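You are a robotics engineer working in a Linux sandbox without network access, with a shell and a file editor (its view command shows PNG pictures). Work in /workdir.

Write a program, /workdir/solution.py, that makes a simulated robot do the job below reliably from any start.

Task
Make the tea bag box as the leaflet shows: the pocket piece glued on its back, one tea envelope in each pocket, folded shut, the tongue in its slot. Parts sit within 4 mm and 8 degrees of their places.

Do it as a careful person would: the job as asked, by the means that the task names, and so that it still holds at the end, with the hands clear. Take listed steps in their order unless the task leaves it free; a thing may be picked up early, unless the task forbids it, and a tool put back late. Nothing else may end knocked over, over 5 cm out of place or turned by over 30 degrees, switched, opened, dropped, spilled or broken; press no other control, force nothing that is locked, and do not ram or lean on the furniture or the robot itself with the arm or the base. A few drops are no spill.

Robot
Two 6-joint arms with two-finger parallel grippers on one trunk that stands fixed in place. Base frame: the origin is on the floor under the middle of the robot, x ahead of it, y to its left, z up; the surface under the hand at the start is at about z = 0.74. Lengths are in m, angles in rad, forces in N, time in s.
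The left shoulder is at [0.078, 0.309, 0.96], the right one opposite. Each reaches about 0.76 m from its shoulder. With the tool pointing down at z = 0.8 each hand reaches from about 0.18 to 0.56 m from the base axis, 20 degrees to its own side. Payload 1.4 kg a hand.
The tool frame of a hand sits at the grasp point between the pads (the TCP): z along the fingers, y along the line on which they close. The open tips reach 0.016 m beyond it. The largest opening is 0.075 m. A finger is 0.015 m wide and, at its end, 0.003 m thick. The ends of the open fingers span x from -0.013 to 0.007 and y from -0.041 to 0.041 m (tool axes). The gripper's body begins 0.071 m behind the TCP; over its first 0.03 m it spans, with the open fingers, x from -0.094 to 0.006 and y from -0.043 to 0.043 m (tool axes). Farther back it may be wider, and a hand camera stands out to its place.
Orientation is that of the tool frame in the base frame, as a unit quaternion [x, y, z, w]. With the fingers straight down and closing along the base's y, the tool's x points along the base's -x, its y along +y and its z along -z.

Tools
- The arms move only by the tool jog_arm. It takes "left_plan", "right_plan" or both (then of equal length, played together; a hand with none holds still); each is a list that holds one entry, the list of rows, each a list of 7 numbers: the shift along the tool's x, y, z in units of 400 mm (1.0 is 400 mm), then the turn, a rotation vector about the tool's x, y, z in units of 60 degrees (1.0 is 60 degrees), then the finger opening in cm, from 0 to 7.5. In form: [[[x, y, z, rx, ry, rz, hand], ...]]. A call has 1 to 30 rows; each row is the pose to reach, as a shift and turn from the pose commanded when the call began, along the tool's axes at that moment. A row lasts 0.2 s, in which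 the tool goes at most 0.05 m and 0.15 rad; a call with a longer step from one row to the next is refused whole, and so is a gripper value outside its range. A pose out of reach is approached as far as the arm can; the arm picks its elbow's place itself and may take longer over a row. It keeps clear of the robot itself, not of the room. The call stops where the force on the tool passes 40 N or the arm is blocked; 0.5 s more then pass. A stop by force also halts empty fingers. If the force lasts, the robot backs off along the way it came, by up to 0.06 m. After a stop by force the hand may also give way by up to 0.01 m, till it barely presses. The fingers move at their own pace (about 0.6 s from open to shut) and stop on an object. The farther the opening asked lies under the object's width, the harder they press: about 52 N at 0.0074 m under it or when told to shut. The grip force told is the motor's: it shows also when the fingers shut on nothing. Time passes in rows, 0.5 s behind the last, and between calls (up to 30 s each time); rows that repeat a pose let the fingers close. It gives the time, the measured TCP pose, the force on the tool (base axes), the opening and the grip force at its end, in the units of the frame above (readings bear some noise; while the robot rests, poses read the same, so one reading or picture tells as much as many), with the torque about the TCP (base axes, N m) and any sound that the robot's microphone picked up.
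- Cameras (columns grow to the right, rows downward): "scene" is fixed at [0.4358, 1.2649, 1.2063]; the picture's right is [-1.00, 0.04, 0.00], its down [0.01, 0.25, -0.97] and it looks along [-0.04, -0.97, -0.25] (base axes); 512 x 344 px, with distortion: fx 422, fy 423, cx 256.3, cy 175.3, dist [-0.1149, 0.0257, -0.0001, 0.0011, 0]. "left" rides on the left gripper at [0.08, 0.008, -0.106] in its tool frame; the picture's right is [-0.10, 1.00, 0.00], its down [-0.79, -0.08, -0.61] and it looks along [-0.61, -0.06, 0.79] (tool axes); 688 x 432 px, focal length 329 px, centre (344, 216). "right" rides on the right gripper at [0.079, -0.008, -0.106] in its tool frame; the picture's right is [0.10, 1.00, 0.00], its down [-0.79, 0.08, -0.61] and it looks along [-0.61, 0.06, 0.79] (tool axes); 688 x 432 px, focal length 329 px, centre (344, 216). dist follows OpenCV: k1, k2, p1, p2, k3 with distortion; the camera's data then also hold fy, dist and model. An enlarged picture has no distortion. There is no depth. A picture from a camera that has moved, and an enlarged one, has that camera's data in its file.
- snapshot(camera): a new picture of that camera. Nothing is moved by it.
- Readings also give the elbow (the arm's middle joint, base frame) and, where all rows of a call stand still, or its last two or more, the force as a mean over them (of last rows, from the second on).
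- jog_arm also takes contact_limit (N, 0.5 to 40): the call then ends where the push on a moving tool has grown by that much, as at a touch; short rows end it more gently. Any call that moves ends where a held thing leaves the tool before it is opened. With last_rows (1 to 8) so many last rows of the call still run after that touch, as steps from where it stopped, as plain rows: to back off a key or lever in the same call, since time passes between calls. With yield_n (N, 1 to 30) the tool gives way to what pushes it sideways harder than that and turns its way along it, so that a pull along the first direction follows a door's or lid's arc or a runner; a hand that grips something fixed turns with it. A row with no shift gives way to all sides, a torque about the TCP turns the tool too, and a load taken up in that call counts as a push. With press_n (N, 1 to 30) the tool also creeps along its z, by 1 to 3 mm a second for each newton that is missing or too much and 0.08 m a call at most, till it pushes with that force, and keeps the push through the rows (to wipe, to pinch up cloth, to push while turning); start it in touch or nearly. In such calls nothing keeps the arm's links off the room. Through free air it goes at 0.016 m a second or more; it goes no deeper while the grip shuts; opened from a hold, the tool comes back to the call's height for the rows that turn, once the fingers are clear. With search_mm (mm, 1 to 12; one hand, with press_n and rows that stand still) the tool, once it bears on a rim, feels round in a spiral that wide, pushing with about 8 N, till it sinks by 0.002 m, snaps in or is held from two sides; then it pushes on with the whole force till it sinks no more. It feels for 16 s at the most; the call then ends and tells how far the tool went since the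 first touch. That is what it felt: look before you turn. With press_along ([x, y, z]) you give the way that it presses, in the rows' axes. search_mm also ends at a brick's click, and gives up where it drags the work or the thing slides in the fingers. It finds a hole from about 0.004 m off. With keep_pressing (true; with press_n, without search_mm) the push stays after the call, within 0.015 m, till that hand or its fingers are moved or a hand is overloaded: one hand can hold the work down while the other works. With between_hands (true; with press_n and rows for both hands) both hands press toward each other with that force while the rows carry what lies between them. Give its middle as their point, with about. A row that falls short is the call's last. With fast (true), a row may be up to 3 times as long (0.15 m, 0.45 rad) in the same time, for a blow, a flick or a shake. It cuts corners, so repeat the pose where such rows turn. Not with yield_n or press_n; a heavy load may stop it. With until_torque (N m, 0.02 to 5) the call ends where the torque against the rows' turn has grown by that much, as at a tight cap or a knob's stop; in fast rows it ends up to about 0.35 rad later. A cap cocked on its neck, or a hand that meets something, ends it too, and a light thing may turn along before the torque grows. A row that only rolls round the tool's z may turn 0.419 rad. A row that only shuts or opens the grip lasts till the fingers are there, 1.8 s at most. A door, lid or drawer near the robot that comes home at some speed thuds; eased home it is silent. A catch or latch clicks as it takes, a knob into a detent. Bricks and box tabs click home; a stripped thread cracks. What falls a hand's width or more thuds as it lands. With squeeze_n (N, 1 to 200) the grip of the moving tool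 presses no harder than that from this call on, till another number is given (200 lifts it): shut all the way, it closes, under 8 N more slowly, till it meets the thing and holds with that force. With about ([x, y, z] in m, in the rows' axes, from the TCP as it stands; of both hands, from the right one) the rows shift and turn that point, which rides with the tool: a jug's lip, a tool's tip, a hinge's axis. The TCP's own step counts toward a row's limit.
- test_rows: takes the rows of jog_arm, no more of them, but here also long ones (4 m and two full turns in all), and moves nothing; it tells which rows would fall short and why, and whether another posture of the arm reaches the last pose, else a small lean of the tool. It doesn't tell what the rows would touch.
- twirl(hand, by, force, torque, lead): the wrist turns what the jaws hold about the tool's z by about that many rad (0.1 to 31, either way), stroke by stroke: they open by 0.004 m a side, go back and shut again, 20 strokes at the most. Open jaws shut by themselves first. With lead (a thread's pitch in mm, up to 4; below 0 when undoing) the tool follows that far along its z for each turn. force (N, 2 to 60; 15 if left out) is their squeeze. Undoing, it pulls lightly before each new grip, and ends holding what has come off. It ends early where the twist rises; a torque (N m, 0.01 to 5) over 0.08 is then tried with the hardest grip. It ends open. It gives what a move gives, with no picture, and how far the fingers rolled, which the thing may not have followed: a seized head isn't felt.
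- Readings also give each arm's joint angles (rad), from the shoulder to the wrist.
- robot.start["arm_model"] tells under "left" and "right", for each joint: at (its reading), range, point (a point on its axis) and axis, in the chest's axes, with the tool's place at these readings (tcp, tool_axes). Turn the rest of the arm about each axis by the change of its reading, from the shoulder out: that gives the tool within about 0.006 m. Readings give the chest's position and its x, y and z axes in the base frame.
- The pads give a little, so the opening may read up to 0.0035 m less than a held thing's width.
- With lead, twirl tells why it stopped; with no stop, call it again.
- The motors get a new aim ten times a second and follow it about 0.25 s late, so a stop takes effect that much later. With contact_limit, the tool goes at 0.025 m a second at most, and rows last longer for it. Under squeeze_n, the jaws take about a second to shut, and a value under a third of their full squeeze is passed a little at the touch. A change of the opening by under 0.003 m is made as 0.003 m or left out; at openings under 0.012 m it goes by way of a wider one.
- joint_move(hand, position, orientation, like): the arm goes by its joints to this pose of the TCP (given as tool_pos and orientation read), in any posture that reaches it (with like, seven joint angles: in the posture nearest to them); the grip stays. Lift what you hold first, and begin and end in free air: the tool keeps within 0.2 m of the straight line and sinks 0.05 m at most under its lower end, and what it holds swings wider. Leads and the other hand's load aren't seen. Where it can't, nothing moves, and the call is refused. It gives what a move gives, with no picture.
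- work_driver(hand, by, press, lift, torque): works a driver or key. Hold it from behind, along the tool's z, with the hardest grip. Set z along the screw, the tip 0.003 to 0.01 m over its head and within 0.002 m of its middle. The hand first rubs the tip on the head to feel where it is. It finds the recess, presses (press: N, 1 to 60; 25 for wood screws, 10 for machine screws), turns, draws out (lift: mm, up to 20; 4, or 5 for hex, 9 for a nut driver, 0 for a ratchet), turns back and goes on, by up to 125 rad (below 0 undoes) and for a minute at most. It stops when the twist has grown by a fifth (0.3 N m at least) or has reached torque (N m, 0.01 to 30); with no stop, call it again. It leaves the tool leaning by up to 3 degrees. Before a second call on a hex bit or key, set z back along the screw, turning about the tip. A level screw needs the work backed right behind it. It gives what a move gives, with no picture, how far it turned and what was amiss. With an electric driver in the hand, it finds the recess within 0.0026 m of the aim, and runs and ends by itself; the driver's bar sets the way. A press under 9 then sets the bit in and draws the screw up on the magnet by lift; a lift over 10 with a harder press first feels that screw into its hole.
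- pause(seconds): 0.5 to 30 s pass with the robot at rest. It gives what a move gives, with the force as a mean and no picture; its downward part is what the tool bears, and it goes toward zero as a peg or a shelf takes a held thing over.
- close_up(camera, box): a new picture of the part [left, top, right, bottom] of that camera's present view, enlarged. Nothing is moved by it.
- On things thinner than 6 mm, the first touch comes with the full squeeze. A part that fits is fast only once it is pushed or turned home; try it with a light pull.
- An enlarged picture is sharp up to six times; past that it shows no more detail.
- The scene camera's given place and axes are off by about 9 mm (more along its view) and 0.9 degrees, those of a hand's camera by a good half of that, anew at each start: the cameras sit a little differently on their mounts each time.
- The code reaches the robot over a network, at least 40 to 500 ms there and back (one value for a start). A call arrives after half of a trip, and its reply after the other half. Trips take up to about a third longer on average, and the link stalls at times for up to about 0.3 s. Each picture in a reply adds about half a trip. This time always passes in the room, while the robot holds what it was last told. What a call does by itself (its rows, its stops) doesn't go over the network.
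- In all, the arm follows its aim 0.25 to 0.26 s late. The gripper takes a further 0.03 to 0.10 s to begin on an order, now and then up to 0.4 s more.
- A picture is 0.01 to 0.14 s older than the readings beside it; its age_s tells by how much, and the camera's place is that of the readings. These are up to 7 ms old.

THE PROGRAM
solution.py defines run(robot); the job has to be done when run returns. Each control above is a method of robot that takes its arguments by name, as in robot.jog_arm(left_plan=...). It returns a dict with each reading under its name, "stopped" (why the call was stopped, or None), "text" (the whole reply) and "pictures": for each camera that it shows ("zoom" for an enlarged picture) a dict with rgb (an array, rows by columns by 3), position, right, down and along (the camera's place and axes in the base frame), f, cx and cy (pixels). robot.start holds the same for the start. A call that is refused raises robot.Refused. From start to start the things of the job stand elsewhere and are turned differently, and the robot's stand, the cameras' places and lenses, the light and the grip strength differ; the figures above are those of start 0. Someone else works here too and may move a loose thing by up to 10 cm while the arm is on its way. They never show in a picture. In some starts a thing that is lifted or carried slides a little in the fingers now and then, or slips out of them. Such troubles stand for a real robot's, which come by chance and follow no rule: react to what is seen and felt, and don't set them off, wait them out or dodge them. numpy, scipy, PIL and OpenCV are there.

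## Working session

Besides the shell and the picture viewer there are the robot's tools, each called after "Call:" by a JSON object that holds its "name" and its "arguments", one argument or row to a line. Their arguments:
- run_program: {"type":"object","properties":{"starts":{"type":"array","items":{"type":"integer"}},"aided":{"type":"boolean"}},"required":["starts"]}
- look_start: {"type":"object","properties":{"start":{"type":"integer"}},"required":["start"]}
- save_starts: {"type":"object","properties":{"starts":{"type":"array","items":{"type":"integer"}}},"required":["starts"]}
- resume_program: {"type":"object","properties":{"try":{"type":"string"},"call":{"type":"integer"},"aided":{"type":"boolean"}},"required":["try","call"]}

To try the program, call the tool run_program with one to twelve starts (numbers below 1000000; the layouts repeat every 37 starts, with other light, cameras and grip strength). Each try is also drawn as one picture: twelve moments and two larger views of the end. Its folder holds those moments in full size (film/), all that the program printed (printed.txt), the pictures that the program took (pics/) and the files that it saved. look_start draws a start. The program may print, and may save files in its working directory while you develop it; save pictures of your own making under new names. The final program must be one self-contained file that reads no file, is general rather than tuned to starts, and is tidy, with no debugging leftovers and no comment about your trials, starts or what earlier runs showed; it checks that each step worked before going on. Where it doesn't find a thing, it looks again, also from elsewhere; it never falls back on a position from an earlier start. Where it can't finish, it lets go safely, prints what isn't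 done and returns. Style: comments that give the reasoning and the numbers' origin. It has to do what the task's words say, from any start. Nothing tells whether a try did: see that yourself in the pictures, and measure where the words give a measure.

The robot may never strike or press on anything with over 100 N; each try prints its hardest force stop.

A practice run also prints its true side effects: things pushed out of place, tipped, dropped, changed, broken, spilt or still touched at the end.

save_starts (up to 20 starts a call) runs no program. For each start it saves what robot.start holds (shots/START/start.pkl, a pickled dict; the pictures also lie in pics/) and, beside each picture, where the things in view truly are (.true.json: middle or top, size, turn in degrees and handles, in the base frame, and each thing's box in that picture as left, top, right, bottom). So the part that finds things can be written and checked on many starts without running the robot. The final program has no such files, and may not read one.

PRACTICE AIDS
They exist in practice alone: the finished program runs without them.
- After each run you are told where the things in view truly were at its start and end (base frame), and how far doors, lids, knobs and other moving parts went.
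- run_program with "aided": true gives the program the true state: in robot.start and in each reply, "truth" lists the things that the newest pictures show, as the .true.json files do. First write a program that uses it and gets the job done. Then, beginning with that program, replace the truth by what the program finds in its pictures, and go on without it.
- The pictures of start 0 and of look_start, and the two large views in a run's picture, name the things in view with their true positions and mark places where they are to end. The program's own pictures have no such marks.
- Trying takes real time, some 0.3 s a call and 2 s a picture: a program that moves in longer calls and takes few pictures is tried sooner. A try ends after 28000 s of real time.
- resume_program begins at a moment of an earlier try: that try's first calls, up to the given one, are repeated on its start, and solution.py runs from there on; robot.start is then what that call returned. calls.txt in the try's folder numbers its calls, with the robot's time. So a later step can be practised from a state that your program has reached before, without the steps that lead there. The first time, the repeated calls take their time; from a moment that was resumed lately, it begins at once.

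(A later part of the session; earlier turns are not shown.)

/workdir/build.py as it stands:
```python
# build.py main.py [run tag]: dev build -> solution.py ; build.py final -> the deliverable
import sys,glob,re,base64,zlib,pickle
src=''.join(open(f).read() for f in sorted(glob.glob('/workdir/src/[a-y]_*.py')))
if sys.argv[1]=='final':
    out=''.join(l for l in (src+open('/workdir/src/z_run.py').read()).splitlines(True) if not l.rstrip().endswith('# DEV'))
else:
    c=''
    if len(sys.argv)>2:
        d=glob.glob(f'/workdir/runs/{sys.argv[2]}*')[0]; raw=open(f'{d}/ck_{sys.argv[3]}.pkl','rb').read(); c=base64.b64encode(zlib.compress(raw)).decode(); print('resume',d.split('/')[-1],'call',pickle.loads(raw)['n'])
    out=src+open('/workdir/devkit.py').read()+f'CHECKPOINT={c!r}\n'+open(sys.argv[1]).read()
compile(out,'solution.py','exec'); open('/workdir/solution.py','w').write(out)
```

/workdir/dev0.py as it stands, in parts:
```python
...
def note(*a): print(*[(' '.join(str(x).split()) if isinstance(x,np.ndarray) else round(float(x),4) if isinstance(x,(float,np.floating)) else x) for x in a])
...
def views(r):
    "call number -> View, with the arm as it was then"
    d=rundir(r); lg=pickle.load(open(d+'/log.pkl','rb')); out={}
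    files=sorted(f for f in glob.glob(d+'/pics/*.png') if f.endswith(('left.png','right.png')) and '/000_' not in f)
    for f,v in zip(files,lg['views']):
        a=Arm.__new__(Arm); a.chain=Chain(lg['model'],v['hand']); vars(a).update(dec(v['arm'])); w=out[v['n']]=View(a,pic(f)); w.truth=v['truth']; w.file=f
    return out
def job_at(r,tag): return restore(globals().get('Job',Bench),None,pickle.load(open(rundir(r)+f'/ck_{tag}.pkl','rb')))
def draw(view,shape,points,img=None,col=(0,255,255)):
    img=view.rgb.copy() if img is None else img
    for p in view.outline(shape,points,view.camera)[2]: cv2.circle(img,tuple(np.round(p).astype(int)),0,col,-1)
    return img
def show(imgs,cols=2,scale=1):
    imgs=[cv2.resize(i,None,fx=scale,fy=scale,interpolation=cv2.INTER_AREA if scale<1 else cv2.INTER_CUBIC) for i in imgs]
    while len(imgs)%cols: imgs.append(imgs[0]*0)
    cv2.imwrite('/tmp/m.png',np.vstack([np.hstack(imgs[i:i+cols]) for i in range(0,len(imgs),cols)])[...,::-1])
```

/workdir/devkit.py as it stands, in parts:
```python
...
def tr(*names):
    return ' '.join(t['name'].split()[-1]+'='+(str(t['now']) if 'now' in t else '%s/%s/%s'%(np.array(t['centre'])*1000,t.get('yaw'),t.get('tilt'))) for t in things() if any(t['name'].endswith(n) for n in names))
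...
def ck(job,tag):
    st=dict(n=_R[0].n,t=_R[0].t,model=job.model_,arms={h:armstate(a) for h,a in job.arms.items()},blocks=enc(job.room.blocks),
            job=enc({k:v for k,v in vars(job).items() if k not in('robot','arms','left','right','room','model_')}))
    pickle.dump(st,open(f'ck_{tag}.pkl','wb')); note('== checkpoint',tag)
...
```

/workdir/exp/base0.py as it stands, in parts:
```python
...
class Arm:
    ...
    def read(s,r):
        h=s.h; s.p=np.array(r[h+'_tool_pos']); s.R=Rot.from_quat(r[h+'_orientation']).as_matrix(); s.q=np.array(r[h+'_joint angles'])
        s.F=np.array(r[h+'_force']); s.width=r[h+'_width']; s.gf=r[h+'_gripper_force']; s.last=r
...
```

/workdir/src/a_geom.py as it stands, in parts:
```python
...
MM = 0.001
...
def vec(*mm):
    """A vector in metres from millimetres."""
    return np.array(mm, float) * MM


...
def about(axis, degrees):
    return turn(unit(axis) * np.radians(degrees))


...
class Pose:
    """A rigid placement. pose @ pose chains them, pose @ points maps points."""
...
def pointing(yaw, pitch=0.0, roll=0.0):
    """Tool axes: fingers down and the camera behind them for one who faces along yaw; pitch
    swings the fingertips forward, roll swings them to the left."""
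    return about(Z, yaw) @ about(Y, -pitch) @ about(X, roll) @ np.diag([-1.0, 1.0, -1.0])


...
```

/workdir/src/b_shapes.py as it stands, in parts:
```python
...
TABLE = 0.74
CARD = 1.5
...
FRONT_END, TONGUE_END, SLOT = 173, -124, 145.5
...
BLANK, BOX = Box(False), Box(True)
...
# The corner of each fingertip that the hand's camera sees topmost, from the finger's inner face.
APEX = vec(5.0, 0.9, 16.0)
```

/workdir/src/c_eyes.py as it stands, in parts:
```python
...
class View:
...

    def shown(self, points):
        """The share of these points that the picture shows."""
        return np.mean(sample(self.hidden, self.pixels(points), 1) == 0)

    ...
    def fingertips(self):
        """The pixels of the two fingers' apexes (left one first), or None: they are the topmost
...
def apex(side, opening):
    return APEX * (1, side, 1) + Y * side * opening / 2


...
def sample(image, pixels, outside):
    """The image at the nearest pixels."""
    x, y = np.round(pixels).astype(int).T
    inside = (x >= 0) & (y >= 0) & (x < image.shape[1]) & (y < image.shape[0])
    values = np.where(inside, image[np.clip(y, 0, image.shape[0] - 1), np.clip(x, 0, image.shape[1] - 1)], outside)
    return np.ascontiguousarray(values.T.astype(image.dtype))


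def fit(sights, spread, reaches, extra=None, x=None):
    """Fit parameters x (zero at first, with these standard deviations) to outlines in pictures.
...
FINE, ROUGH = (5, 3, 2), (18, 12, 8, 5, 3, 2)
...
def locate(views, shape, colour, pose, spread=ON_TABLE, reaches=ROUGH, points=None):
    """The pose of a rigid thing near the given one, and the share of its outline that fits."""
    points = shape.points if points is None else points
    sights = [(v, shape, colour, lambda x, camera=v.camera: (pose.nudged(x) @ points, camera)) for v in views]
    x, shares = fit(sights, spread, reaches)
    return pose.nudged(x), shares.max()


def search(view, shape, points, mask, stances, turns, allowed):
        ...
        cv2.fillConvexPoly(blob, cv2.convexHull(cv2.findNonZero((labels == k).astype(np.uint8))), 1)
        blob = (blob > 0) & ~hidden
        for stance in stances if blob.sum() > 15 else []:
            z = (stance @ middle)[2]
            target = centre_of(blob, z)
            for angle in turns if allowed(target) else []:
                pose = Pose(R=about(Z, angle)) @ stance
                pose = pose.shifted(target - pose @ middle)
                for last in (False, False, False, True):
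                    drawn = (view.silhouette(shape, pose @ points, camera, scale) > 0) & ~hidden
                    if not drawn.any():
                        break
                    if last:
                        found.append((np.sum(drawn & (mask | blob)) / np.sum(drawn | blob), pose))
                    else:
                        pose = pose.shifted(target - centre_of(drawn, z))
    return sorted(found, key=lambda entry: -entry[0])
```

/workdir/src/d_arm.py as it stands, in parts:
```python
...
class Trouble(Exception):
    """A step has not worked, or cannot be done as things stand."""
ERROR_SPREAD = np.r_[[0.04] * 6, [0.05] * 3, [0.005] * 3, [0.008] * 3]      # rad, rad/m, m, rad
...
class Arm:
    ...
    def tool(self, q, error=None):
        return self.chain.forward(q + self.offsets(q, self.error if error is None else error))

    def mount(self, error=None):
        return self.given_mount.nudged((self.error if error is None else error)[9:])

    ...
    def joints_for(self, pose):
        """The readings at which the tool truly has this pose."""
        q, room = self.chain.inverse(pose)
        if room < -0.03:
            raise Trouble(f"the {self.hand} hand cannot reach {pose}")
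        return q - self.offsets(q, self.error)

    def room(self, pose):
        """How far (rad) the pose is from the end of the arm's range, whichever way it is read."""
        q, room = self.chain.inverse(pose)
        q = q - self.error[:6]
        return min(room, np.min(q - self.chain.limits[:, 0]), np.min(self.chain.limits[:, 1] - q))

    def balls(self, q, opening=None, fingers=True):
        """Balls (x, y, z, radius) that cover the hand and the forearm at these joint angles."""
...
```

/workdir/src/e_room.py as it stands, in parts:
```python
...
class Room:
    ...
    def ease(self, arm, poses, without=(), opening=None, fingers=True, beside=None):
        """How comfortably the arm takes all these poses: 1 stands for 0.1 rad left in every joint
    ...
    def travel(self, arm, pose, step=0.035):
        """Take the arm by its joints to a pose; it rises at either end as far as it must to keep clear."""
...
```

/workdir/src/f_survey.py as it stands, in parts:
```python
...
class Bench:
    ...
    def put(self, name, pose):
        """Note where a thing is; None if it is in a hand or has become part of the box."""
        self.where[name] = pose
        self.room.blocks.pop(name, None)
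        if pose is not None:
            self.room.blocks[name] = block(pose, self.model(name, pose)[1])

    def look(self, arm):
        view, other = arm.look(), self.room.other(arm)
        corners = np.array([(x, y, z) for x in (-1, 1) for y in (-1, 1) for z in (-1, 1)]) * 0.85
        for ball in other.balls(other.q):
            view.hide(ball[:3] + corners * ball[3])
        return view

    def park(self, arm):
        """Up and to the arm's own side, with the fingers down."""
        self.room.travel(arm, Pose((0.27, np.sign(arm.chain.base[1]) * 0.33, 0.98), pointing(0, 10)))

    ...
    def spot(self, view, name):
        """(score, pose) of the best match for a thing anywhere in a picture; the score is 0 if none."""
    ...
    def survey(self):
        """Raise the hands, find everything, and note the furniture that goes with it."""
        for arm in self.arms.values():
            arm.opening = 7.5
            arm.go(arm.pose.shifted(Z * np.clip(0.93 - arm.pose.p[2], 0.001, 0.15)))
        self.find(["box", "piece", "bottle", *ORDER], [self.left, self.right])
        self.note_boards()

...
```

```bash
cd /workdir && cat src/f_survey.py dev0.py
```

```text
# ------------------------------------------------------------------------------------------------
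# Finding the things, and calibrating the arms on the flat blank.
# ------------------------------------------------------------------------------------------------
UPRIGHT = about(Y, 90)          # x down, and z (the inside, or the label) level
BOARD_TOP = TABLE + 0.008
# How each thing can stand or lie: its shape and its pose, apart from its place and heading.
STANCES = {
    "box": [(BLANK, Pose(Z * (TABLE + CARD * MM)))],
    "piece": [(PIECE, Pose(Z * (BOARD_TOP + 0.0445), UPRIGHT)), (PIECE, Pose(Z * TABLE))],
    "bottle": [(BOTTLE, Pose(Z * (BOARD_TOP + 0.012)))],
    **{colour: [(RACKED, Pose(Z * (BOARD_TOP + 0.034), UPRIGHT)), (ENVELOPE, Pose(Z * (TABLE + 0.0025)))]
       for colour in ORDER}}
COLOURS = {"box": "card", "piece": "card", "bottle": "white", **{colour: colour for colour in ORDER}}


def facing(point, R, distance):
    """The pose with these axes at which the hand's camera has the point at some distance, in the
    upper middle of its picture (22 degrees off the fingers' line), where the fingers hide nothing."""
    return Pose(point - R @ (vec(80, 0, -106) + distance * np.array([-0.375, 0, 0.927])), R)


class Bench:
    """The two arms, the room, and where each thing was last seen."""

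    def __init__(self, robot):
        self.robot = robot
        self.arms = {hand: Arm(robot, hand) for hand in ("left", "right")}
        self.left, self.right = self.arms["left"], self.arms["right"]
        self.room = Room(self.arms)
        self.where = {}
        self.angles = FLAT.copy()       # the creases' angles, degrees
        self.glued = False

    def model(self, name, pose):
        """The shape that a thing shows in a pose, and its points."""
        if name == "box":
            shape = BOX if self.glued else BLANK
            return shape, shape.folded(self.angles)
        shape = STANCES[name][0 if pose.R[2, 0] < -0.9 and pose.p[2] < 0.79 else -1][0]
        return shape, shape.points

    def put(self, name, pose):
        """Note where a thing is; None if it is in a hand or has become part of the box."""
        self.where[name] = pose
        self.room.blocks.pop(name, None)
        if pose is not None:
            self.room.blocks[name] = block(pose, self.model(name, pose)[1])

    def look(self, arm):
        view, other = arm.look(), self.room.other(arm)
        corners = np.array([(x, y, z) for x in (-1, 1) for y in (-1, 1) for z in (-1, 1)]) * 0.85
        for ball in other.balls(other.q):
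            view.hide(ball[:3] + corners * ball[3])
        return view

    def park(self, arm):
        """Up and to the arm's own side, with the fingers down."""
        self.room.travel(arm, Pose((0.27, np.sign(arm.chain.base[1]) * 0.33, 0.98), pointing(0, 10)))

    def plausible(self, name, p):
        """Whether a thing can be at p. At first the glue board is on the blank's left and the rack on
        its right; later nothing is behind the leaflet's foot, whose drawings would pass for parts."""
        if "leaflet" in self.room.blocks:
            return 0.15 < p[0] < self.room.blocks["far side"][0].p[0] - self.room.blocks["far side"][1][0] - 0.04 and abs(p[1]) < 0.6
        if name == "box" or "box" not in self.where:
            return name == "box" and 0.2 < p[0] < 0.65 and abs(p[1]) < 0.28
        dx, dy = (p - self.where["box"].p)[:2]
        if name == "bottle":
            return "piece" in self.where and 0.06 < np.linalg.norm((p - self.where["piece"].p)[:2]) < 0.25 and -0.1 < dx < 0.2 and 0.14 < dy < 0.42
        return abs(dx) < 0.2 and 0.13 < (dy if name == "piece" else -dy) < 0.42

    def spot(self, view, name):
        """(score, pose) of the best match for a thing anywhere in a picture; the score is 0 if none."""
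        colour, best = COLOURS[name], (0.0, None)
        mask = view.mask(colour)
        if name != "piece" and name != "bottle":        # white labels and the flap's white lining
            mask |= view.mask("white") & cv2.dilate(mask, np.ones((15, 15), np.uint8))
        for _, stance in STANCES[name]:
            shape, points = self.model(name, stance)
            turns = [0] if name == "bottle" else range(0, 180 if name in ORDER else 360, 10)
            tried = []
            for overlap, pose in search(view, shape, points, mask, [stance], turns, lambda p: self.plausible(name, p)):
                if overlap < 0.4 or len(tried) == 4:
                    break
                if any(np.linalg.norm(pose.minus(p) * (20, 20, 20, 1, 1, 1)) < 0.6 for p in tried):
                    continue
                tried.append(pose)
                pose, share = locate([view], shape, colour, pose, ROUGHLY_ON_TABLE, points=points)
                if name != "box" or self.right_way_round(view, pose):
                    score = share * min(1, overlap / 0.7) * min(1, 0.2 + view.shown(pose @ points))
                    best = max(best, (score, pose), key=lambda entry: entry[0])
        return best

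    def right_way_round(self, view, pose):
        """The blank's two ends look much alike in outline, but the flap's inside is mostly white."""
        lining = np.array([(u, v, 0) for u in range(-110, -90, 2) for v in range(-30, 31, 2)]) * MM
        lining = pose @ panel_frames(self.angles)[FLAP + 1] @ lining
        white = sample(view.mask("white"), view.pixels(lining), 0).mean()
        return white > 0.2 * max(view.shown(lining), 0.4) or (self.glued and view.shown(lining) < 0.4)

    def survey_poses(self, arm):
        """Views of the whole table from high up, the likeliest first."""
        side = np.sign(arm.chain.base[1])
        return [Pose((x, side * y, z), pointing(side * yaw, pitch)) for x, y, z, yaw, pitch in (
            (0.28, 0.17, 0.98, 0, 0), (0.34, 0.27, 1.0, 0, 10), (0.25, 0.26, 1.0, -40, -5),
            (0.36, 0.15, 1.0, 35, 5), (0.4, 0.2, 1.02, -20, 20))]

    def find(self, names, arms):
        """Look over the table until each of the named things has been seen well."""
        best = {name: (0.0, None) for name in names}
        for k in range(5):
            for arm in arms:
                if all(score > 0.7 for score, _ in best.values()):
                    break
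                try:
                    self.room.travel(arm, self.survey_poses(arm)[k])
                except Trouble:
                    continue
                view = self.look(arm)
                for name in names:
                    if best[name][0] > 0.85:
                        continue
                    best[name] = max(best[name], self.spot(view, name), key=lambda entry: entry[0])
                    note("  spot", arm.hand, name, *best[name])  # DEV
                    if best[name][0] > 0.45:
                        self.put(name, best[name][1])
        for name, (score, _) in best.items():
            if score <= 0.45:
                raise Trouble(f"the {name} is not to be seen")

    def survey(self):
        """Raise the hands, find everything, and note the furniture that goes with it."""
        for arm in self.arms.values():
            arm.opening = 7.5
            arm.go(arm.pose.shifted(Z * np.clip(0.93 - arm.pose.p[2], 0.001, 0.15)))
        self.find(["box", "piece", "bottle", *ORDER], [self.left, self.right])
        self.note_boards()

    def note_boards(self):
        """The boards (300 x 120 mm) lie under their things. The leaflet's stand (420 mm wide, leaning
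        back) and the tea things are behind and beside them; all of that space is left alone."""
        where, blocks = self.where, self.room.blocks
        bottle, far, near = where["bottle"].p, where["green"].p, where["yellow"].p
        glue = Pose((*bottle[:2], TABLE), about(Z, heading(bottle - where["piece"] @ vec(0, 0, 18))))
        rack = Pose((*(far + near)[:2] / 2, TABLE), about(Z, heading(far - near)))
        blocks["holder"] = block(glue, [vec(-22, -22, 0), vec(22, 22, 50)])
        glue = glue @ Pose(vec(-85, 0, 0))
        blocks["glue board"], blocks["rack"] = block(glue, BOARD.points), block(rack, BOARD.points)
        for u in (-90, 0, 90):
            blocks[f"bars {u}"] = block(rack, [vec(u - 10, -36, 0), vec(u + 10, 36, 26)])
        x, y = (glue.p + rack.p)[:2] / 2
        blocks["leaflet"] = block(Pose((x + 0.17, y - 0.07, TABLE), about(Y, 25)), [(0, -0.25, 0), (0.3, 0.25, 0.3)])
        blocks["far side"] = block(Pose(), [(x + 0.23, -0.7, 0.7), (1.0, 0.8, 0.9)])
        blocks["left side"] = block(Pose(), [(0.2, glue.p[1] + 0.13, 0.7), (1.0, 0.8, 0.80)])

    def calibration_poses(self, arm, count):
        """Views of the blank in postures that differ as much as they can, in a short order."""
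        middle, other = self.where["box"] @ vec(25, 0, 0), self.room.other(arm)
        poses = [facing(middle, pointing(yaw, pitch, roll), distance)
                 for yaw in range(-120, 121, 30) for distance in (0.24, 0.31)
                 for pitch, roll in ((0, 0), (25, 0), (-25, 0), (0, 30), (0, -30), (20, 25), (20, -25))]
        poses = [p for p in poses if self.room.ease(arm, [p], beside=other.balls(other.q)) > 1.5]
        if len(poses) < count:
            raise Trouble(f"the {arm.hand} hand has no room to look at the blank")
        joints = np.array([arm.joints_for(p) for p in poses])
        apart = np.linalg.norm((joints[:, None] - joints) * (2, 1.5, 1.5, 1, 1, 0.5), axis=2)
        chosen = [int(apart.sum(1).argmin())]
        while len(chosen) < count:
            chosen.append(int(apart[chosen].min(0).argmax()))
        return [poses[k] for k in sorted(chosen, key=lambda k: joints[k, 5])]

    def calibrate(self, arm, count=8):
        """Fit the arm's errors, together with the blank's place, to the blank's outline in several
        pictures and to the fingertips, which show how the camera sits on the hand."""
        self.park(self.room.other(arm))
        views = []
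        for k, pose in enumerate(self.calibration_poses(arm, count)):
            arm.opening = 7.5 if k < count / 2 else 2.0
            self.room.travel(arm, pose)
            views.append(self.look(arm))
        tips = [(view.opening, view.fingertips()) for view in views]
        tips = [(opening, pixels) for opening, pixels in tips if pixels is not None]
        if len(tips) < 3:
            raise Trouble("the fingertips are not to be made out")
        blank, n = self.where["box"], len(ERROR_SPREAD)

        def blank_at(x):
            return Pose((*(blank.p[:2] + x[n:n + 2]), TABLE + CARD * MM), about(Z, blank.yaw + np.degrees(x[n + 2])))

        def tip_misses(x):
            mount = arm.mount(x[:n])
            misses = np.array([views[0].pixels([apex(-1, opening), apex(1, opening)], mount) - pixels
                               for opening, pixels in tips]).ravel()
            return 4 * misses / (1 + (misses / 0.5) ** 2) ** 0.25

        # Each picture is first matched by itself, since the readings may be 15 mm and 6 degrees off.
        corners = np.array([(u, v, 0) for u in (-124, 25, 173) for v in (-40, 40)]) * MM
        seen = [locate([view], BLANK, "card", blank, (0.02, 0.02, 0.02, 0.05, 0.05, 0.1), (30, *ROUGH)) for view in views]
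        marks = [(view, view.pixels(pose @ corners)) for view, (pose, share) in zip(views, seen) if share > 0.6]
        if len(marks) < count - 3:
            raise Trouble("the blank is not where it was seen")
        spread = np.r_[ERROR_SPREAD, 0.02, 0.02, 0.1]
        x = spread * least_squares(lambda s: np.concatenate(
            [(view.pixels(blank_at(s * spread) @ corners, arm.camera(view.q, s[:n] * spread[:n])) - pixels).ravel()
             for view, pixels in marks] + [tip_misses(s * spread), s]),
            np.r_[arm.error, 0, 0, 0] / spread, loss="soft_l1", max_nfev=12).x
        sights = [(view, BLANK, "card", lambda x, q=view.q: (blank_at(x) @ BLANK.points, arm.camera(q, x[:n])))
                  for view, _ in marks]
        x, shares = fit(sights, spread, FINE, tip_misses, x)
        if np.median(shares) < 0.6:
            raise Trouble("the pictures of the blank do not agree")
        arm.error = x[:n]
        arm.goal = arm.pose
        self.put("box", blank_at(x))
        note("calibrated", arm.hand, np.degrees(x[:6]), x[6:9], x[9:12] / MM, np.degrees(x[12:15]), shares, tip_misses(x).reshape(-1, 4) / 4)  # DEV
# offline helpers
import pickle,json,glob,sys,os
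OFFLINE=1
for f in sorted(glob.glob('/workdir/src/[a-y]_*.py')): exec(compile(open(f).read(),f,'exec'),globals())
_cwd=os.getcwd(); os.chdir('/tmp'); exec(open('/workdir/devkit.py').read()); os.chdir(_cwd)
def note(*a): print(*[(' '.join(str(x).split()) if isinstance(x,np.ndarray) else round(float(x),4) if isinstance(x,(float,np.floating)) else x) for x in a])
class Fake:
    def __init__(s,st): s.start=st
def truth(s):
    T={}
    for f in glob.glob(f'/workdir/shots/{s}/pics/*.true.json'):
        d=json.load(open(f)); d=d['things'] if isinstance(d,dict) else d
        for t in d: T[t['name']+str(np.round(t['centre'][0],2)) if 'envelope' in t['name'] else t['name']]=t
    return T
def pic(f):
    c=json.load(open(f[:-4]+'.json')); c['rgb']=cv2.imread(f)[...,::-1].copy(); return c
def rundir(r): return glob.glob(f'/workdir/runs/{r}*')[0]
def views(r):
    "call number -> View, with the arm as it was then"
    d=rundir(r); lg=pickle.load(open(d+'/log.pkl','rb')); out={}
    files=sorted(f for f in glob.glob(d+'/pics/*.png') if f.endswith(('left.png','right.png')) and '/000_' not in f)
    for f,v in zip(files,lg['views']):
        a=Arm.__new__(Arm); a.chain=Chain(lg['model'],v['hand']); vars(a).update(dec(v['arm'])); w=out[v['n']]=View(a,pic(f)); w.truth=v['truth']; w.file=f
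    return out
def job_at(r,tag): return restore(globals().get('Job',Bench),None,pickle.load(open(rundir(r)+f'/ck_{tag}.pkl','rb')))
def draw(view,shape,points,img=None,col=(0,255,255)):
    img=view.rgb.copy() if img is None else img
    for p in view.outline(shape,points,view.camera)[2]: cv2.circle(img,tuple(np.round(p).astype(int)),0,col,-1)
    return img
def show(imgs,cols=2,scale=1):
    imgs=[cv2.resize(i,None,fx=scale,fy=scale,interpolation=cv2.INTER_AREA if scale<1 else cv2.INTER_CUBIC) for i in imgs]
    while len(imgs)%cols: imgs.append(imgs[0]*0)
    cv2.imwrite('/tmp/m.png',np.vstack([np.hstack(imgs[i:i+cols]) for i in range(0,len(imgs),cols)])[...,::-1])
```

Call:
{"name": "run_program", "arguments": {
  "starts": [0,9],
  "aided": true
}}

```text
start 0: the program ran to its end; ended at 64 s after 46 calls; force stops 0; side effects: none; picture: runs/019_start0/film.png
truly, at the start (base frame, m): tea bag box middle [0.435, 0.03, 0.741], turned 63.0 degrees; pleated pocket piece middle [0.379, 0.334, 0.792], turned -93.0 degrees; tea envelope middle [0.486, -0.25, 0.782], turned -110.0 degrees; tea envelope middle [0.318, -0.187, 0.782], turned -110.0 degrees; tea envelope middle [0.402, -0.218, 0.782], turned -110.0 degrees; sachet board middle [0.402, -0.218, 0.753], turned -110.0 degrees; tea bag box bottom middle [0.493, 0.001, 0.741], turned to 0.0 degrees (shut 90.0, open 0.0); tea bag box top middle [0.376, 0.06, 0.741], turned to 0.0 degrees (shut 90.0, open 0.0); craft glue middle [0.521, 0.326, 0.814], turned -93.0 degrees; glue board middle [0.436, 0.331, 0.765], turned -93.0 degrees; tea bag box front middle [0.549, -0.028, 0.741], turned to 0.0 degrees (shut 90.0, open 0.0); tea bag box flap middle [0.345, 0.075, 0.741], turned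 to 0.0 degrees (shut 90.0, open 0.0); tea bag box tongue middle [0.327, 0.084, 0.741], turned to 0.0 degrees (shut 90.0, open 0.0); tea towel middle [0.576, 0.567, 0.761], its own corners [[0.457, 0.638, 0.747], [0.457, 0.482, 0.759], [0.693, 0.496, 0.747], [0.693, 0.637, 0.747]], 32% lying open; linen tray middle [0.575, 0.565, 0.76], turned -90.0 degrees; leaflet middle [0.764, -0.067, 0.873], turned -110.0 degrees
truly, at the end (base frame, m): tea bag box middle [0.435, 0.03, 0.741], turned 63.0 degrees; pleated pocket piece middle [0.379, 0.334, 0.792], turned -93.0 degrees; tea envelope middle [0.486, -0.25, 0.782], turned -110.0 degrees; tea envelope middle [0.318, -0.187, 0.782], turned -110.0 degrees; tea envelope middle [0.402, -0.218, 0.782], turned -110.0 degrees; tea bag box bottom middle [0.493, 0.001, 0.741], turned to 0.0 degrees (shut 90.0, open 0.0); tea bag box top middle [0.376, 0.06, 0.741], turned to 0.0 degrees (shut 90.0, open 0.0); tea bag box flap middle [0.345, 0.075, 0.741], turned to 0.0 degrees (shut 90.0, open 0.0); tea bag box front middle [0.549, -0.028, 0.741], turned to 0.0 degrees (shut 90.0, open 0.0); tea bag box tongue middle [0.327, 0.084, 0.741], turned to 0.0 degrees (shut 90.0, open 0.0); craft glue middle [0.521, 0.326, 0.814], turned -93.0 degrees; sachet board middle [0.402, -0.218, 0.753], turned -110.0 degrees; glue board middle [0.436, 0.331, 0.765], turned -93.0 degrees; leaflet middle [0.764, -0.067, 0.873], turned -110.0 degrees
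truly, parts that move: tea bag box bottom turns from 90 (shut) to 0 (open) degrees: 0 at the start, 0 to 0 on the way, 0 at the end; tea bag box top turns from 90 (shut) to 0 (open) degrees: 0 at the start, 0 to 0 on the way, 0 at the end; tea bag box front turns from 90 (shut) to 0 (open) degrees: 0 at the start, 0 to 0 on the way, 0 at the end; tea bag box flap turns from 90 (shut) to 0 (open) degrees: 0 at the start, 0 to 0 on the way, 0 at the end; tea bag box tongue turns from 90 (shut) to 0 (open) degrees: 0 at the start, 0 to 0 on the way, 0 at the end

start 9: the program ran to its end; ended at 77 s after 56 calls; force stops 0; side effects: none; picture: runs/019_start9/film.png
truly, at the start (base frame, m): tea bag box middle [0.388, -0.107, 0.741], turned -68.0 degrees; pleated pocket piece middle [0.327, 0.202, 0.792], turned -71.0 degrees; tea envelope middle [0.475, -0.322, 0.782], turned -82.0 degrees; tea envelope middle [0.296, -0.346, 0.782], turned -82.0 degrees; tea envelope middle [0.386, -0.334, 0.782], turned -82.0 degrees; glue board middle [0.381, 0.22, 0.765], turned -71.0 degrees; sachet board middle [0.386, -0.334, 0.753], turned -82.0 degrees; craft glue middle [0.462, 0.247, 0.814], turned -71.0 degrees; tea bag box front middle [0.268, -0.155, 0.741], turned to 0.0 degrees (shut 90.0, open 0.0); tea bag box bottom middle [0.327, -0.131, 0.741], turned to 0.0 degrees (shut 90.0, open 0.0); tea bag box top middle [0.449, -0.082, 0.741], turned to 0.0 degrees (shut 90.0, open 0.0); tea bag box flap middle [0.481, -0.069, 0.741], turned to 0.0 degrees (shut 90.0, open 0.0); linen tray middle [0.575, 0.465, 0.76], turned -90.0 degrees; tea towel middle [0.576, 0.467, 0.761], its own corners [[0.457, 0.538, 0.747], [0.457, 0.382, 0.759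], [0.693, 0.396, 0.747], [0.693, 0.537, 0.747]], 32% lying open; tea bag box tongue middle [0.499, -0.062, 0.741], turned to 0.0 degrees (shut 90.0, open 0.0)
truly, at the end (base frame, m): tea bag box middle [0.388, -0.107, 0.741], turned -68.0 degrees; pleated pocket piece middle [0.327, 0.202, 0.792], turned -71.0 degrees; tea envelope middle [0.475, -0.322, 0.782], turned -82.0 degrees; tea envelope middle [0.296, -0.346, 0.782], turned -82.0 degrees; tea envelope middle [0.386, -0.334, 0.782], turned -82.0 degrees; tea bag box bottom middle [0.327, -0.131, 0.741], turned to 0.0 degrees (shut 90.0, open 0.0); tea bag box front middle [0.268, -0.155, 0.741], turned to 0.0 degrees (shut 90.0, open 0.0); tea bag box top middle [0.449, -0.082, 0.741], turned to 0.0 degrees (shut 90.0, open 0.0); tea bag box flap middle [0.481, -0.069, 0.741], turned to 0.0 degrees (shut 90.0, open 0.0); tea bag box tongue middle [0.499, -0.062, 0.741], turned to 0.0 degrees (shut 90.0, open 0.0); sachet board middle [0.386, -0.334, 0.753], turned -82.0 degrees; leaflet middle [0.672, -0.036, 0.873], turned -94.0 degrees; glue board middle [0.381, 0.22, 0.765], turned -71.0 degrees; craft glue middle [0.462, 0.247, 0.814], turned -71.0 degrees
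truly, parts that move: tea bag box front turns from 90 (shut) to 0 (open) degrees: 0 at the start, 0 to 0 on the way, 0 at the end; tea bag box bottom turns from 90 (shut) to 0 (open) degrees: 0 at the start, 0 to 0 on the way, 0 at the end; tea bag box top turns from 90 (shut) to 0 (open) degrees: 0 at the start, 0 to 0 on the way, 0 at the end; tea bag box flap turns from 90 (shut) to 0 (open) degrees: 0 at the start, 0 to 0 on the way, 0 at the end; tea bag box tongue turns from 90 (shut) to 0 (open) degrees: 0 at the start, 0 to 0 on the way, 0 at the end
```

```bash
cd /workdir && cat runs/019_start0/out.txt runs/019_start9/out.txt
```

```text
#4 t4   spot left box 0.9334 ([445.7  41.4 740.7] mm, [ -0.1  -0.1 -23.9] deg)
#4 t4   spot left piece 0.991 ([397.9 344.1 781.5] mm, [-127.4    2.4  126.4] deg)
#4 t4   spot left bottle 0.0 None
#4 t4   spot left green 0.9688 ([ 512.1 -235.7  778.7] mm, [-118.7   15.9  119.1] deg)
#4 t4   spot left yellow 0.8724 ([ 338.7 -176.6  782.4] mm, [-117.8   16.4  118.3] deg)
#4 t4   spot left purple 1.0 ([ 425.7 -207.3  779.4] mm, [-117.8   16.1  118.9] deg)
#6 t7   spot right bottle 0.1434 ([393.6 208.3 759.7] mm, [-0.1 -0.3 -1.7] deg)
#8 t9   spot left bottle 0.4619 ([514.3 334.3 759.9] mm, [-0.5  0.  -2.9] deg)
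#10 t10   spot right bottle 0.4619 ([514.3 334.3 759.9] mm, [-0.5  0.  -2.9] deg)
#12 t13   spot left bottle 0.7054 ([520.4 339.6 760.9] mm, [ 0.3  0.1 -1.2] deg)
#12 t13 box=[435.  30. 741.]/63.0/0 piece=[379. 334. 792.]/-93.0/90 envelope=[ 486. -250.  782.]/-110.0/90 envelope=[ 318. -187.  782.]/-110.0/90 envelope=[ 402. -218.  782.]/-110.0/90 glue=[521. 326. 814.]/-93.0/0
#29 t36 calibrated right [-0.98 0.17 -0.61 -0.83 -2.15 1.36] [0.04 0.18 0.1 ] [-2.77 -0.67 -4. ] [ 0.09 0.31 -0.03] [1. 0.99 0.98 0.92 0.99 0.96 0.95 0.92] [[ 0.15 0.25 -1.1 0.22] [ 0.15 0.25 -1.19 0.22] [ 0.16 0.25 -1.02 -0.02] [ 0.14 0.02 -1.01 -0.02] [ 0.36 0.18 -1.14 -0.21] [ 0.37 0.18 -1.19 -0.21] [ 0.38 0.18 -1.14 -0.21] [ 0.38 0.18 -1.16 -0.21]]
#29 t36 ([438.2  36.4 741.5] mm, [  0.    0.  -26.5] deg) box=[435.  30. 741.]/63.0/0
#46 t64 calibrated left [-0.75 1.7 -1.86 1.28 -0.22 -3.69] [-0.02 0.04 0.18] [ 7.23 -2.72 -3.1 ] [ 0.29 -0.89 0.36] [0.79 0.7 0.98 0.93 0.76 0.98 0.97 0.99] [[ 1.17 -0.12 -1.07 0.3 ] [ 1.16 -0.12 -1.03 0.08] [ 4.86 2.7 -1.11 0.3 ] [ 1.18 -0.12 -1.09 0.08] [ 1.01 -0.29 -0.93 0.25] [ 1.02 -0.07 -0.89 0.25] [ 1.03 -0.29 -0.96 0.25] [ 0.96 -0.07 -0.97 0.25]]
#46 t64 ([438.   33.5 741.5] mm, [  0.    0.  -27.2] deg) box=[435.  30. 741.]/63.0/0
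#46 t64 == checkpoint cal
#46 t64 end cpu 4.7234
#4 t6   spot left box 0.9885 ([ 331.  -115.3  739.4] mm, [  -4.6    1.3 -160. ] deg)
#4 t6   spot left piece 0.9914 ([322.3 204.9 783.9] mm, [ 113.7   14.4 -125.9] deg)
#4 t6   spot left bottle 0.4972 ([431.4 232.  759.9] mm, [ 0.   0.1 -2. ] deg)
#4 t6   spot left green 0.0 None
#4 t6   spot left yellow 0.0 None
#4 t6   spot left purple 0.0 None
#6 t9   spot right bottle 0.4972 ([431.4 232.  759.9] mm, [ 0.   0.1 -2. ] deg)
#6 t9   spot right green 0.0 None
#6 t9   spot right yellow 0.5882 ([ 304.2 -355.2  777.3] mm, [-6.5 84.6  6.9] deg)
#6 t9   spot right purple 0.7053 ([ 390.8 -336.8  780.9] mm, [-7.1 89.6  8. ] deg)
#8 t11   spot left bottle 0.4972 ([431.4 232.  759.9] mm, [ 0.   0.1 -2. ] deg)
#8 t11   spot left green 0.0 None
#8 t11   spot left yellow 0.5882 ([ 304.2 -355.2  777.3] mm, [-6.5 84.6  6.9] deg)
#8 t11   spot left purple 0.7053 ([ 390.8 -336.8  780.9] mm, [-7.1 89.6  8. ] deg)
#10 t12   spot right bottle 0.4972 ([431.4 232.  759.9] mm, [ 0.   0.1 -2. ] deg)
#10 t12   spot right green 0.8333 ([ 484.8 -325.8  779.6] mm, [-6.7 90.2  6.9] deg)
#10 t12   spot right yellow 0.5882 ([ 304.2 -355.2  777.3] mm, [-6.5 84.6  6.9] deg)
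#10 t12   spot right purple 0.7538 ([ 392.  -337.6  778.4] mm, [-6.6 89.5  6.6] deg)
#12 t15   spot left bottle 0.4972 ([431.4 232.  759.9] mm, [ 0.   0.1 -2. ] deg)
#12 t15   spot left green 0.8333 ([ 484.8 -325.8  779.6] mm, [-6.7 90.2  6.9] deg)
#12 t15   spot left yellow 0.9143 ([ 215.6 -369.2  781.1] mm, [-5.1 91.5  5. ] deg)
#12 t15   spot left purple 0.7538 ([ 392.  -337.6  778.4] mm, [-6.6 89.5  6.6] deg)
#14 t18   spot right bottle 0.4972 ([431.4 232.  759.9] mm, [ 0.   0.1 -2. ] deg)
#14 t18   spot right green 0.9508 ([ 485.7 -323.   777.7] mm, [-6.9 90.8  7. ] deg)
#14 t18   spot right purple 0.7538 ([ 392.  -337.6  778.4] mm, [-6.6 89.5  6.6] deg)
#16 t21   spot left bottle 0.6481 ([444.6 235.3 757.1] mm, [  0.6   0.6 -10.3] deg)
#16 t21   spot left purple 0.7538 ([ 392.  -337.6  778.4] mm, [-6.6 89.5  6.6] deg)
#18 t25   spot right bottle 0.6481 ([444.6 235.3 757.1] mm, [  0.6   0.6 -10.3] deg)
#18 t25   spot right purple 0.7538 ([ 392.  -337.6  778.4] mm, [-6.6 89.5  6.6] deg)
#20 t28   spot left bottle 0.6481 ([444.6 235.3 757.1] mm, [  0.6   0.6 -10.3] deg)
#20 t28   spot left purple 0.7538 ([ 392.  -337.6  778.4] mm, [-6.6 89.5  6.6] deg)
#22 t30   spot right bottle 0.6481 ([444.6 235.3 757.1] mm, [  0.6   0.6 -10.3] deg)
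#22 t30   spot right purple 0.7538 ([ 392.  -337.6  778.4] mm, [-6.6 89.5  6.6] deg)
#22 t30 box=[ 388. -107.  741.]/-68.0/0 piece=[327. 202. 792.]/-71.0/90 envelope=[ 475. -322.  782.]/-82.0/90 envelope=[ 296. -346.  782.]/-82.0/90 envelope=[ 386. -334.  782.]/-82.0/90 glue=[462. 247. 814.]/-71.0/0
#39 t53 calibrated right [ 0.13 0.08 -0.18 0.66 -0.94 -0.23] [-0.08 0.01 0. ] [-5.04 2.55 6.44] [0.01 0.7 0.52] [0.71 0.85 0.7 0.93 0.67 0.49] [[ 0.19 0.02 -0.22 -0.01] [-0.04 0.02 -0.21 0.23] [ 0.1 0.02 0. 0.23] [ 0.82 0.04 -1.01 -0.07] [ 0.86 0.27 -0.91 -0.07] [ 0.83 0.04 -0.92 -0.07] [ 0.85 0.04 -0.92 -0.07]]
#39 t53 ([ 351.8 -111.8  741.5] mm, [  -0.    -0.  -158.1] deg) box=[ 388. -107.  741.]/-68.0/0
#56 t76 calibrated left [ 1.56 -3.07 1.82 -5.41 3.46 5.03] [0.12 0.23 0.06] [-6.46 4.12 7.44] [-0.25 0.13 0.64] [0.88 0.9 0.82 0.74 0.82 0.91 0.9 0.93] [[-0.02 0.2 -2.69 0.18] [-0.2 -0.04 3.11 1.35] [-0.03 0.2 -0.39 -0.07] [ 0.86 0.2 -0.39 -0.07] [ 0.74 -0.33 -0.94 0.06] [ 0.73 -0.33 -0.97 0.29] [ 0.78 -0.11 -0.96 0.06] [ 0.76 -0.11 -3.96 2.45]]
#56 t76 ([ 371.3 -120.2  741.5] mm, [  -0.   -0. -160.] deg) box=[ 388. -107.  741.]/-68.0/0
#56 t76 == checkpoint cal
#56 t76 end cpu 6.2677
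```

View /workdir/start0/pics/000_scene.png

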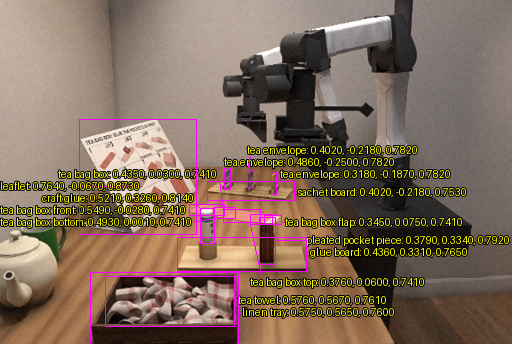

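```bash
cd /workdir && cat > t13.py <<'E'
exec(open('dev0.py').read())
V=views('019_start9'); job=job_at('019_start9','cal')
print(list(V))
ims=[]
for n,v in V.items():
    if n>22 or n==4:
        v.arm.error=job.arms[v.arm.hand].error
        ims.append(draw(v,BLANK,job.where['box']@BLANK.points)); cv2.putText(ims[-1],str(n),(5,30),0,1,(255,255,0),2)
show(ims,4,0.55)
E
python3 t13.py
```

```text
[4, 6, 8, 10, 12, 14, 16, 18, 20, 22, 25, 27, 29, 31, 33, 35, 37, 39, 42, 44, 46, 48, 50, 52, 54, 56]
```

View /tmp/m.png

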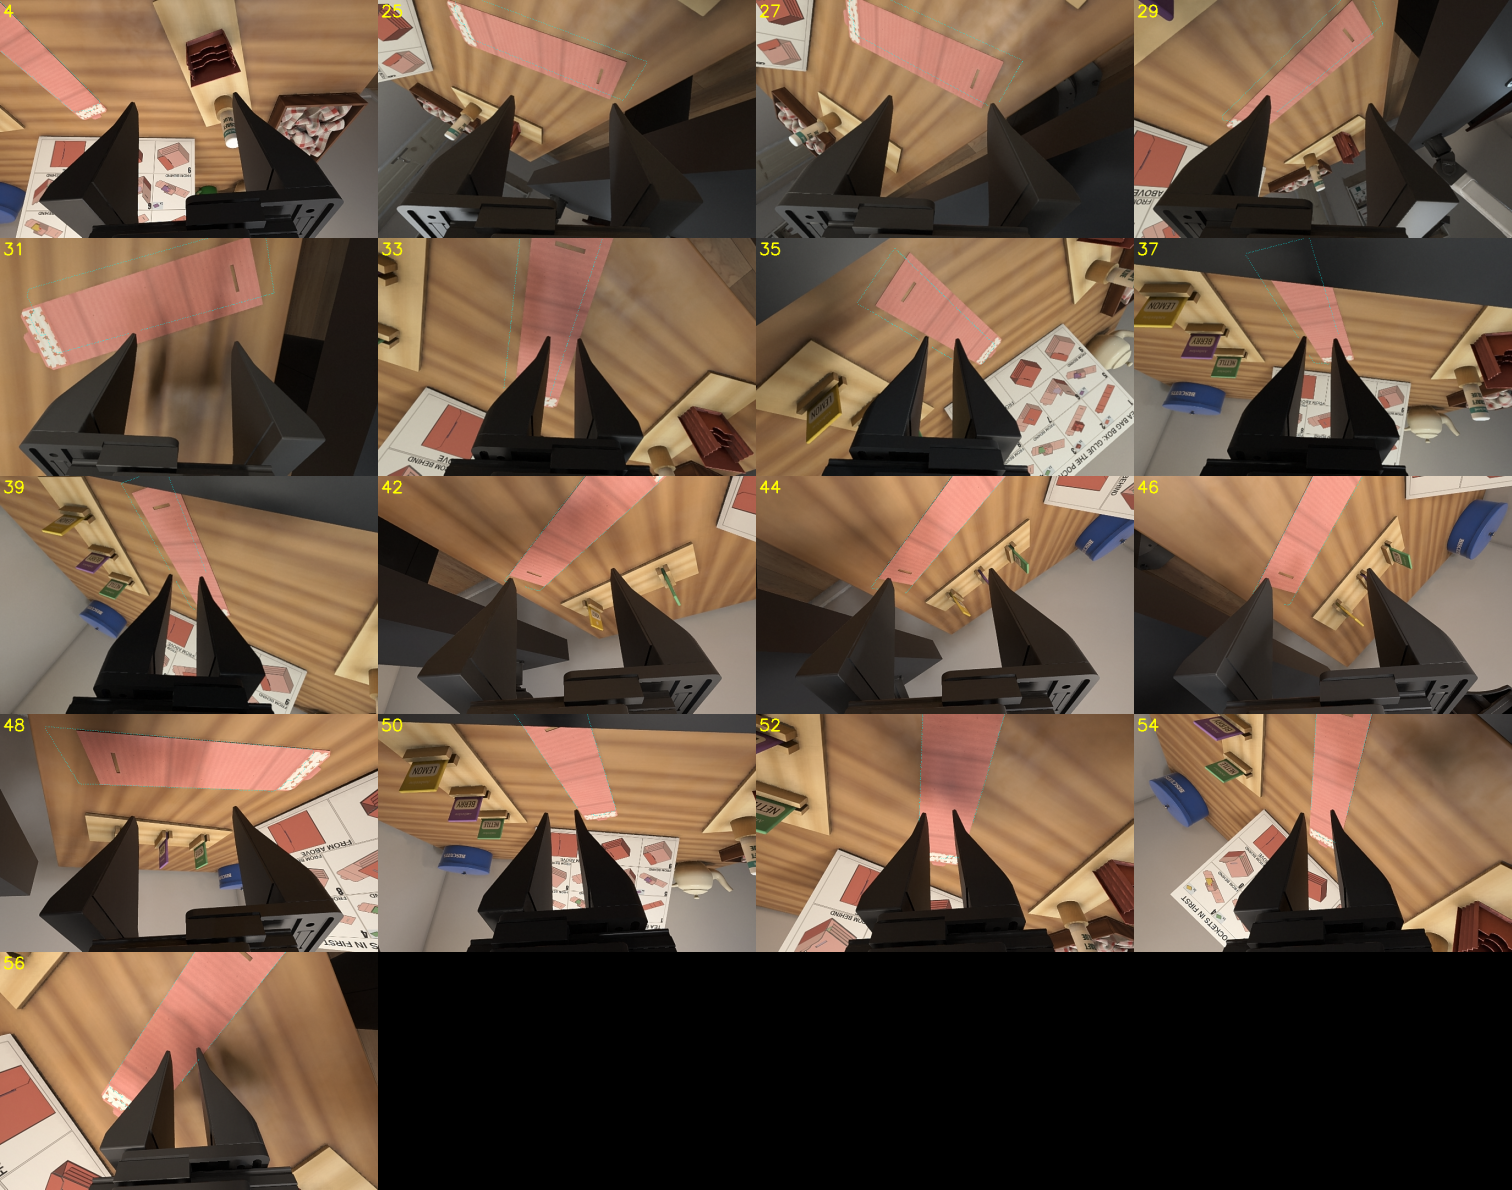

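```bash
cd /workdir
python3 - <<'E'
import re
p='/workdir/src/f_survey.py'; s=open(p).read()
i=s.index('    def calibration_poses')
s=s[:i]+'''    def views_of_blank(self, arm, count):
        """[(view, the blank's pose in it)], in postures that differ as much as they can. Both ends of
        the blank have to show, and the first view leaves the widest margin round it."""
        other, view, found, taken = self.room.other(arm), self.look(arm), [], []
        for k in range(count + 4):
            if k < 2:
                blank, margin = self.where["box"], 18 if k else 45
                corners = blank @ (np.array([(u, v, 0) for u in (-124 - margin, 173 + margin)
                                             for v in (-40 - margin, 0, 40 + margin)]) * MM)
                poses = [facing(blank @ vec(u, 0, 0), pointing(yaw, pitch, roll), distance)
                         for yaw in range(-120, 121, 20) for u in (-25, 25, 75) for distance in (0.23, 0.28, 0.33)
                         for pitch, roll in ((0, 0), (22, 0), (-22, 0), (0, 25), (0, -25), (20, 20), (20, -20))]
                # From behind x = 0.18 the plate under the arms would be in the way.
                poses = [p for p in poses if (p @ arm.mount()).p[0] > 0.18 and arm.room(p) > 0.15]
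                shown = np.array([view.shown(corners, p @ arm.mount()) for p in poses])
                poses = [(s, p) for s, p in zip(shown, poses)
                         if s > 0.6 and self.room.ease(arm, [p], beside=other.balls(other.q)) > 1.5]
                if not poses:
                    raise Trouble(f"the {arm.hand} hand has no room to look at the blank")
                shown, joints = np.array([s for s, _ in poses]), np.array([arm.joints_for(p) for _, p in poses])
            if taken:
                apart = np.linalg.norm((joints[:, None] - taken) * (2, 1.5, 1.5, 1, 1, 0.5), axis=2).min(1)
                choice = np.argmax(apart * shown ** 3)
            else:
                choice = np.argmax(shown - 0.2 * np.array([p.R[2, 2] for _, p in poses]))
            taken.append(joints[choice])
            self.room.travel(arm, poses[choice][1])
            view = self.look(arm)
            score, pose = self.spot(view, "box")
            if score > 0.5:
                pose, share = locate([view], BLANK, "card", pose, (0.02, 0.02, 0.02, 0.05, 0.05, 0.1))
                if k == 0:
                    self.put("box", level(pose, TABLE + CARD * MM))
                if share > 0.8 and min(view.shown(pose @ (end * MM)) for end in BLANK_ENDS) > 0.4:
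                    found.append((view, pose))
            note("  view", arm.hand, len(poses), shown[choice], score, pose, len(found))  # DEV
            if len(found) == count:
                break
        if len(found) < count - 3:
            raise Trouble("the blank is not where it was seen")
        return found

    def calibrate(self):
        """Fit both arms' errors, together with the blank's place, to the blank's outline in many
        pictures and to the fingertips, which show how the cameras sit on the hands."""
        seen = []
        for arm in (self.right, self.left):
            self.park(self.room.other(arm))
            seen += self.views_of_blank(arm, 8)
        blank, n = self.where["box"], len(ERROR_SPREAD)
        part = {self.left: slice(0, n), self.right: slice(n, 2 * n)}
        tips = [(view, view.fingertips()) for view, _ in seen]
        tips = [(view, pixels) for view, pixels in tips if pixels is not None]
        if min(sum(view.arm is arm for view, _ in tips) for arm in part) < 3:
            raise Trouble("the fingertips are not to be made out")

        def blank_at(x):
            return Pose((*(blank.p[:2] + x[-3:-1]), TABLE + CARD * MM), about(Z, blank.yaw + np.degrees(x[-1])))

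        def camera(view, x):
            return view.arm.camera(view.q, x[part[view.arm]])

        def tip_misses(x):
            misses = np.array([view.pixels([apex(-1, view.opening), apex(1, view.opening)], view.arm.mount(x[part[view.arm]]))
                               - pixels for view, pixels in tips]).ravel()
            return 4 * misses / (1 + (misses / 0.5) ** 2) ** 0.25

        # The readings may be 15 mm and 6 degrees off, too far to find edges by: first match the corners.
        corners = np.array([(u, v, 0) for u in (-124, 25, 173) for v in (-40, 40)]) * MM
        marks = [(view, view.pixels(pose @ corners)) for view, pose in seen]
        spread = np.r_[ERROR_SPREAD, ERROR_SPREAD, 0.03, 0.03, 0.1]
        x = spread * least_squares(lambda s: np.concatenate(
            [(view.pixels(blank_at(s * spread) @ corners, camera(view, s * spread)) - pixels).ravel()
             for view, pixels in marks] + [tip_misses(s * spread), s]),
            np.r_[self.left.error, self.right.error, 0, 0, 0] / spread, loss="soft_l1", max_nfev=15).x
        sights = [(view, BLANK, "card", lambda x, view=view: (blank_at(x) @ BLANK.points, camera(view, x)))
                  for view, _ in seen]
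        x, shares = fit(sights, spread, FINE, tip_misses, x)
        note("calibrated", blank_at(x), shares, np.median(np.abs(tip_misses(x))) / 4)  # DEV
        if np.percentile(shares, 20) < 0.6:
            raise Trouble("the pictures of the blank do not agree")
        for arm in part:
            arm.error = x[part[arm]]
            arm.goal = arm.tool(arm.command - arm.trim)
            note("  ", arm.hand, np.degrees(arm.error[:6]), arm.error[6:9], arm.error[9:12] / MM, np.degrees(arm.error[12:]))  # DEV
        self.put("box", blank_at(x))
'''
s=s.replace('''def facing(''','''BLANK_ENDS = [np.array([(u, v, 0) for v in range(-30, 31, 10)]) for u in (-116, FRONT_END)]


def level(pose, z):
    """A lying thing's pose, set flat at a height."""
    return Pose((*pose.p[:2], z), about(Z, pose.yaw))


def facing(''')
open(p,'w').write(s)
p='/workdir/src/c_eyes.py'; s=open(p).read()
s=s.replace('''    def shown(self, points):
        """The share of these points that the picture shows."""
        return np.mean(sample(self.hidden, self.pixels(points), 1) == 0)''','''    def shown(self, points, camera=None):
        """The share of these points that the picture shows, or would show from another place."""
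        return np.mean(sample(self.hidden, self.pixels(points, camera), 1) == 0)''')
s=s.replace("for last in (False, False, False, True):","for last in [False] * 4 + [True]:")
open(p,'w').write(s)
p='/workdir/src/b_shapes.py'; s=open(p).read()
s=s.replace("APEX = vec(5.0, 0.9, 16.0)","APEX = vec(5.0, 1.3, 16.0)")
open(p,'w').write(s)
E
cat > m1.py <<'E'
def main(job):
    job.survey(); note(tr('box','piece','glue','envelope'))
    job.calibrate(); note(tr('box'))
    ck(job,'cal')
E
python3 build.py m1.py
```

```text
(no output)
```

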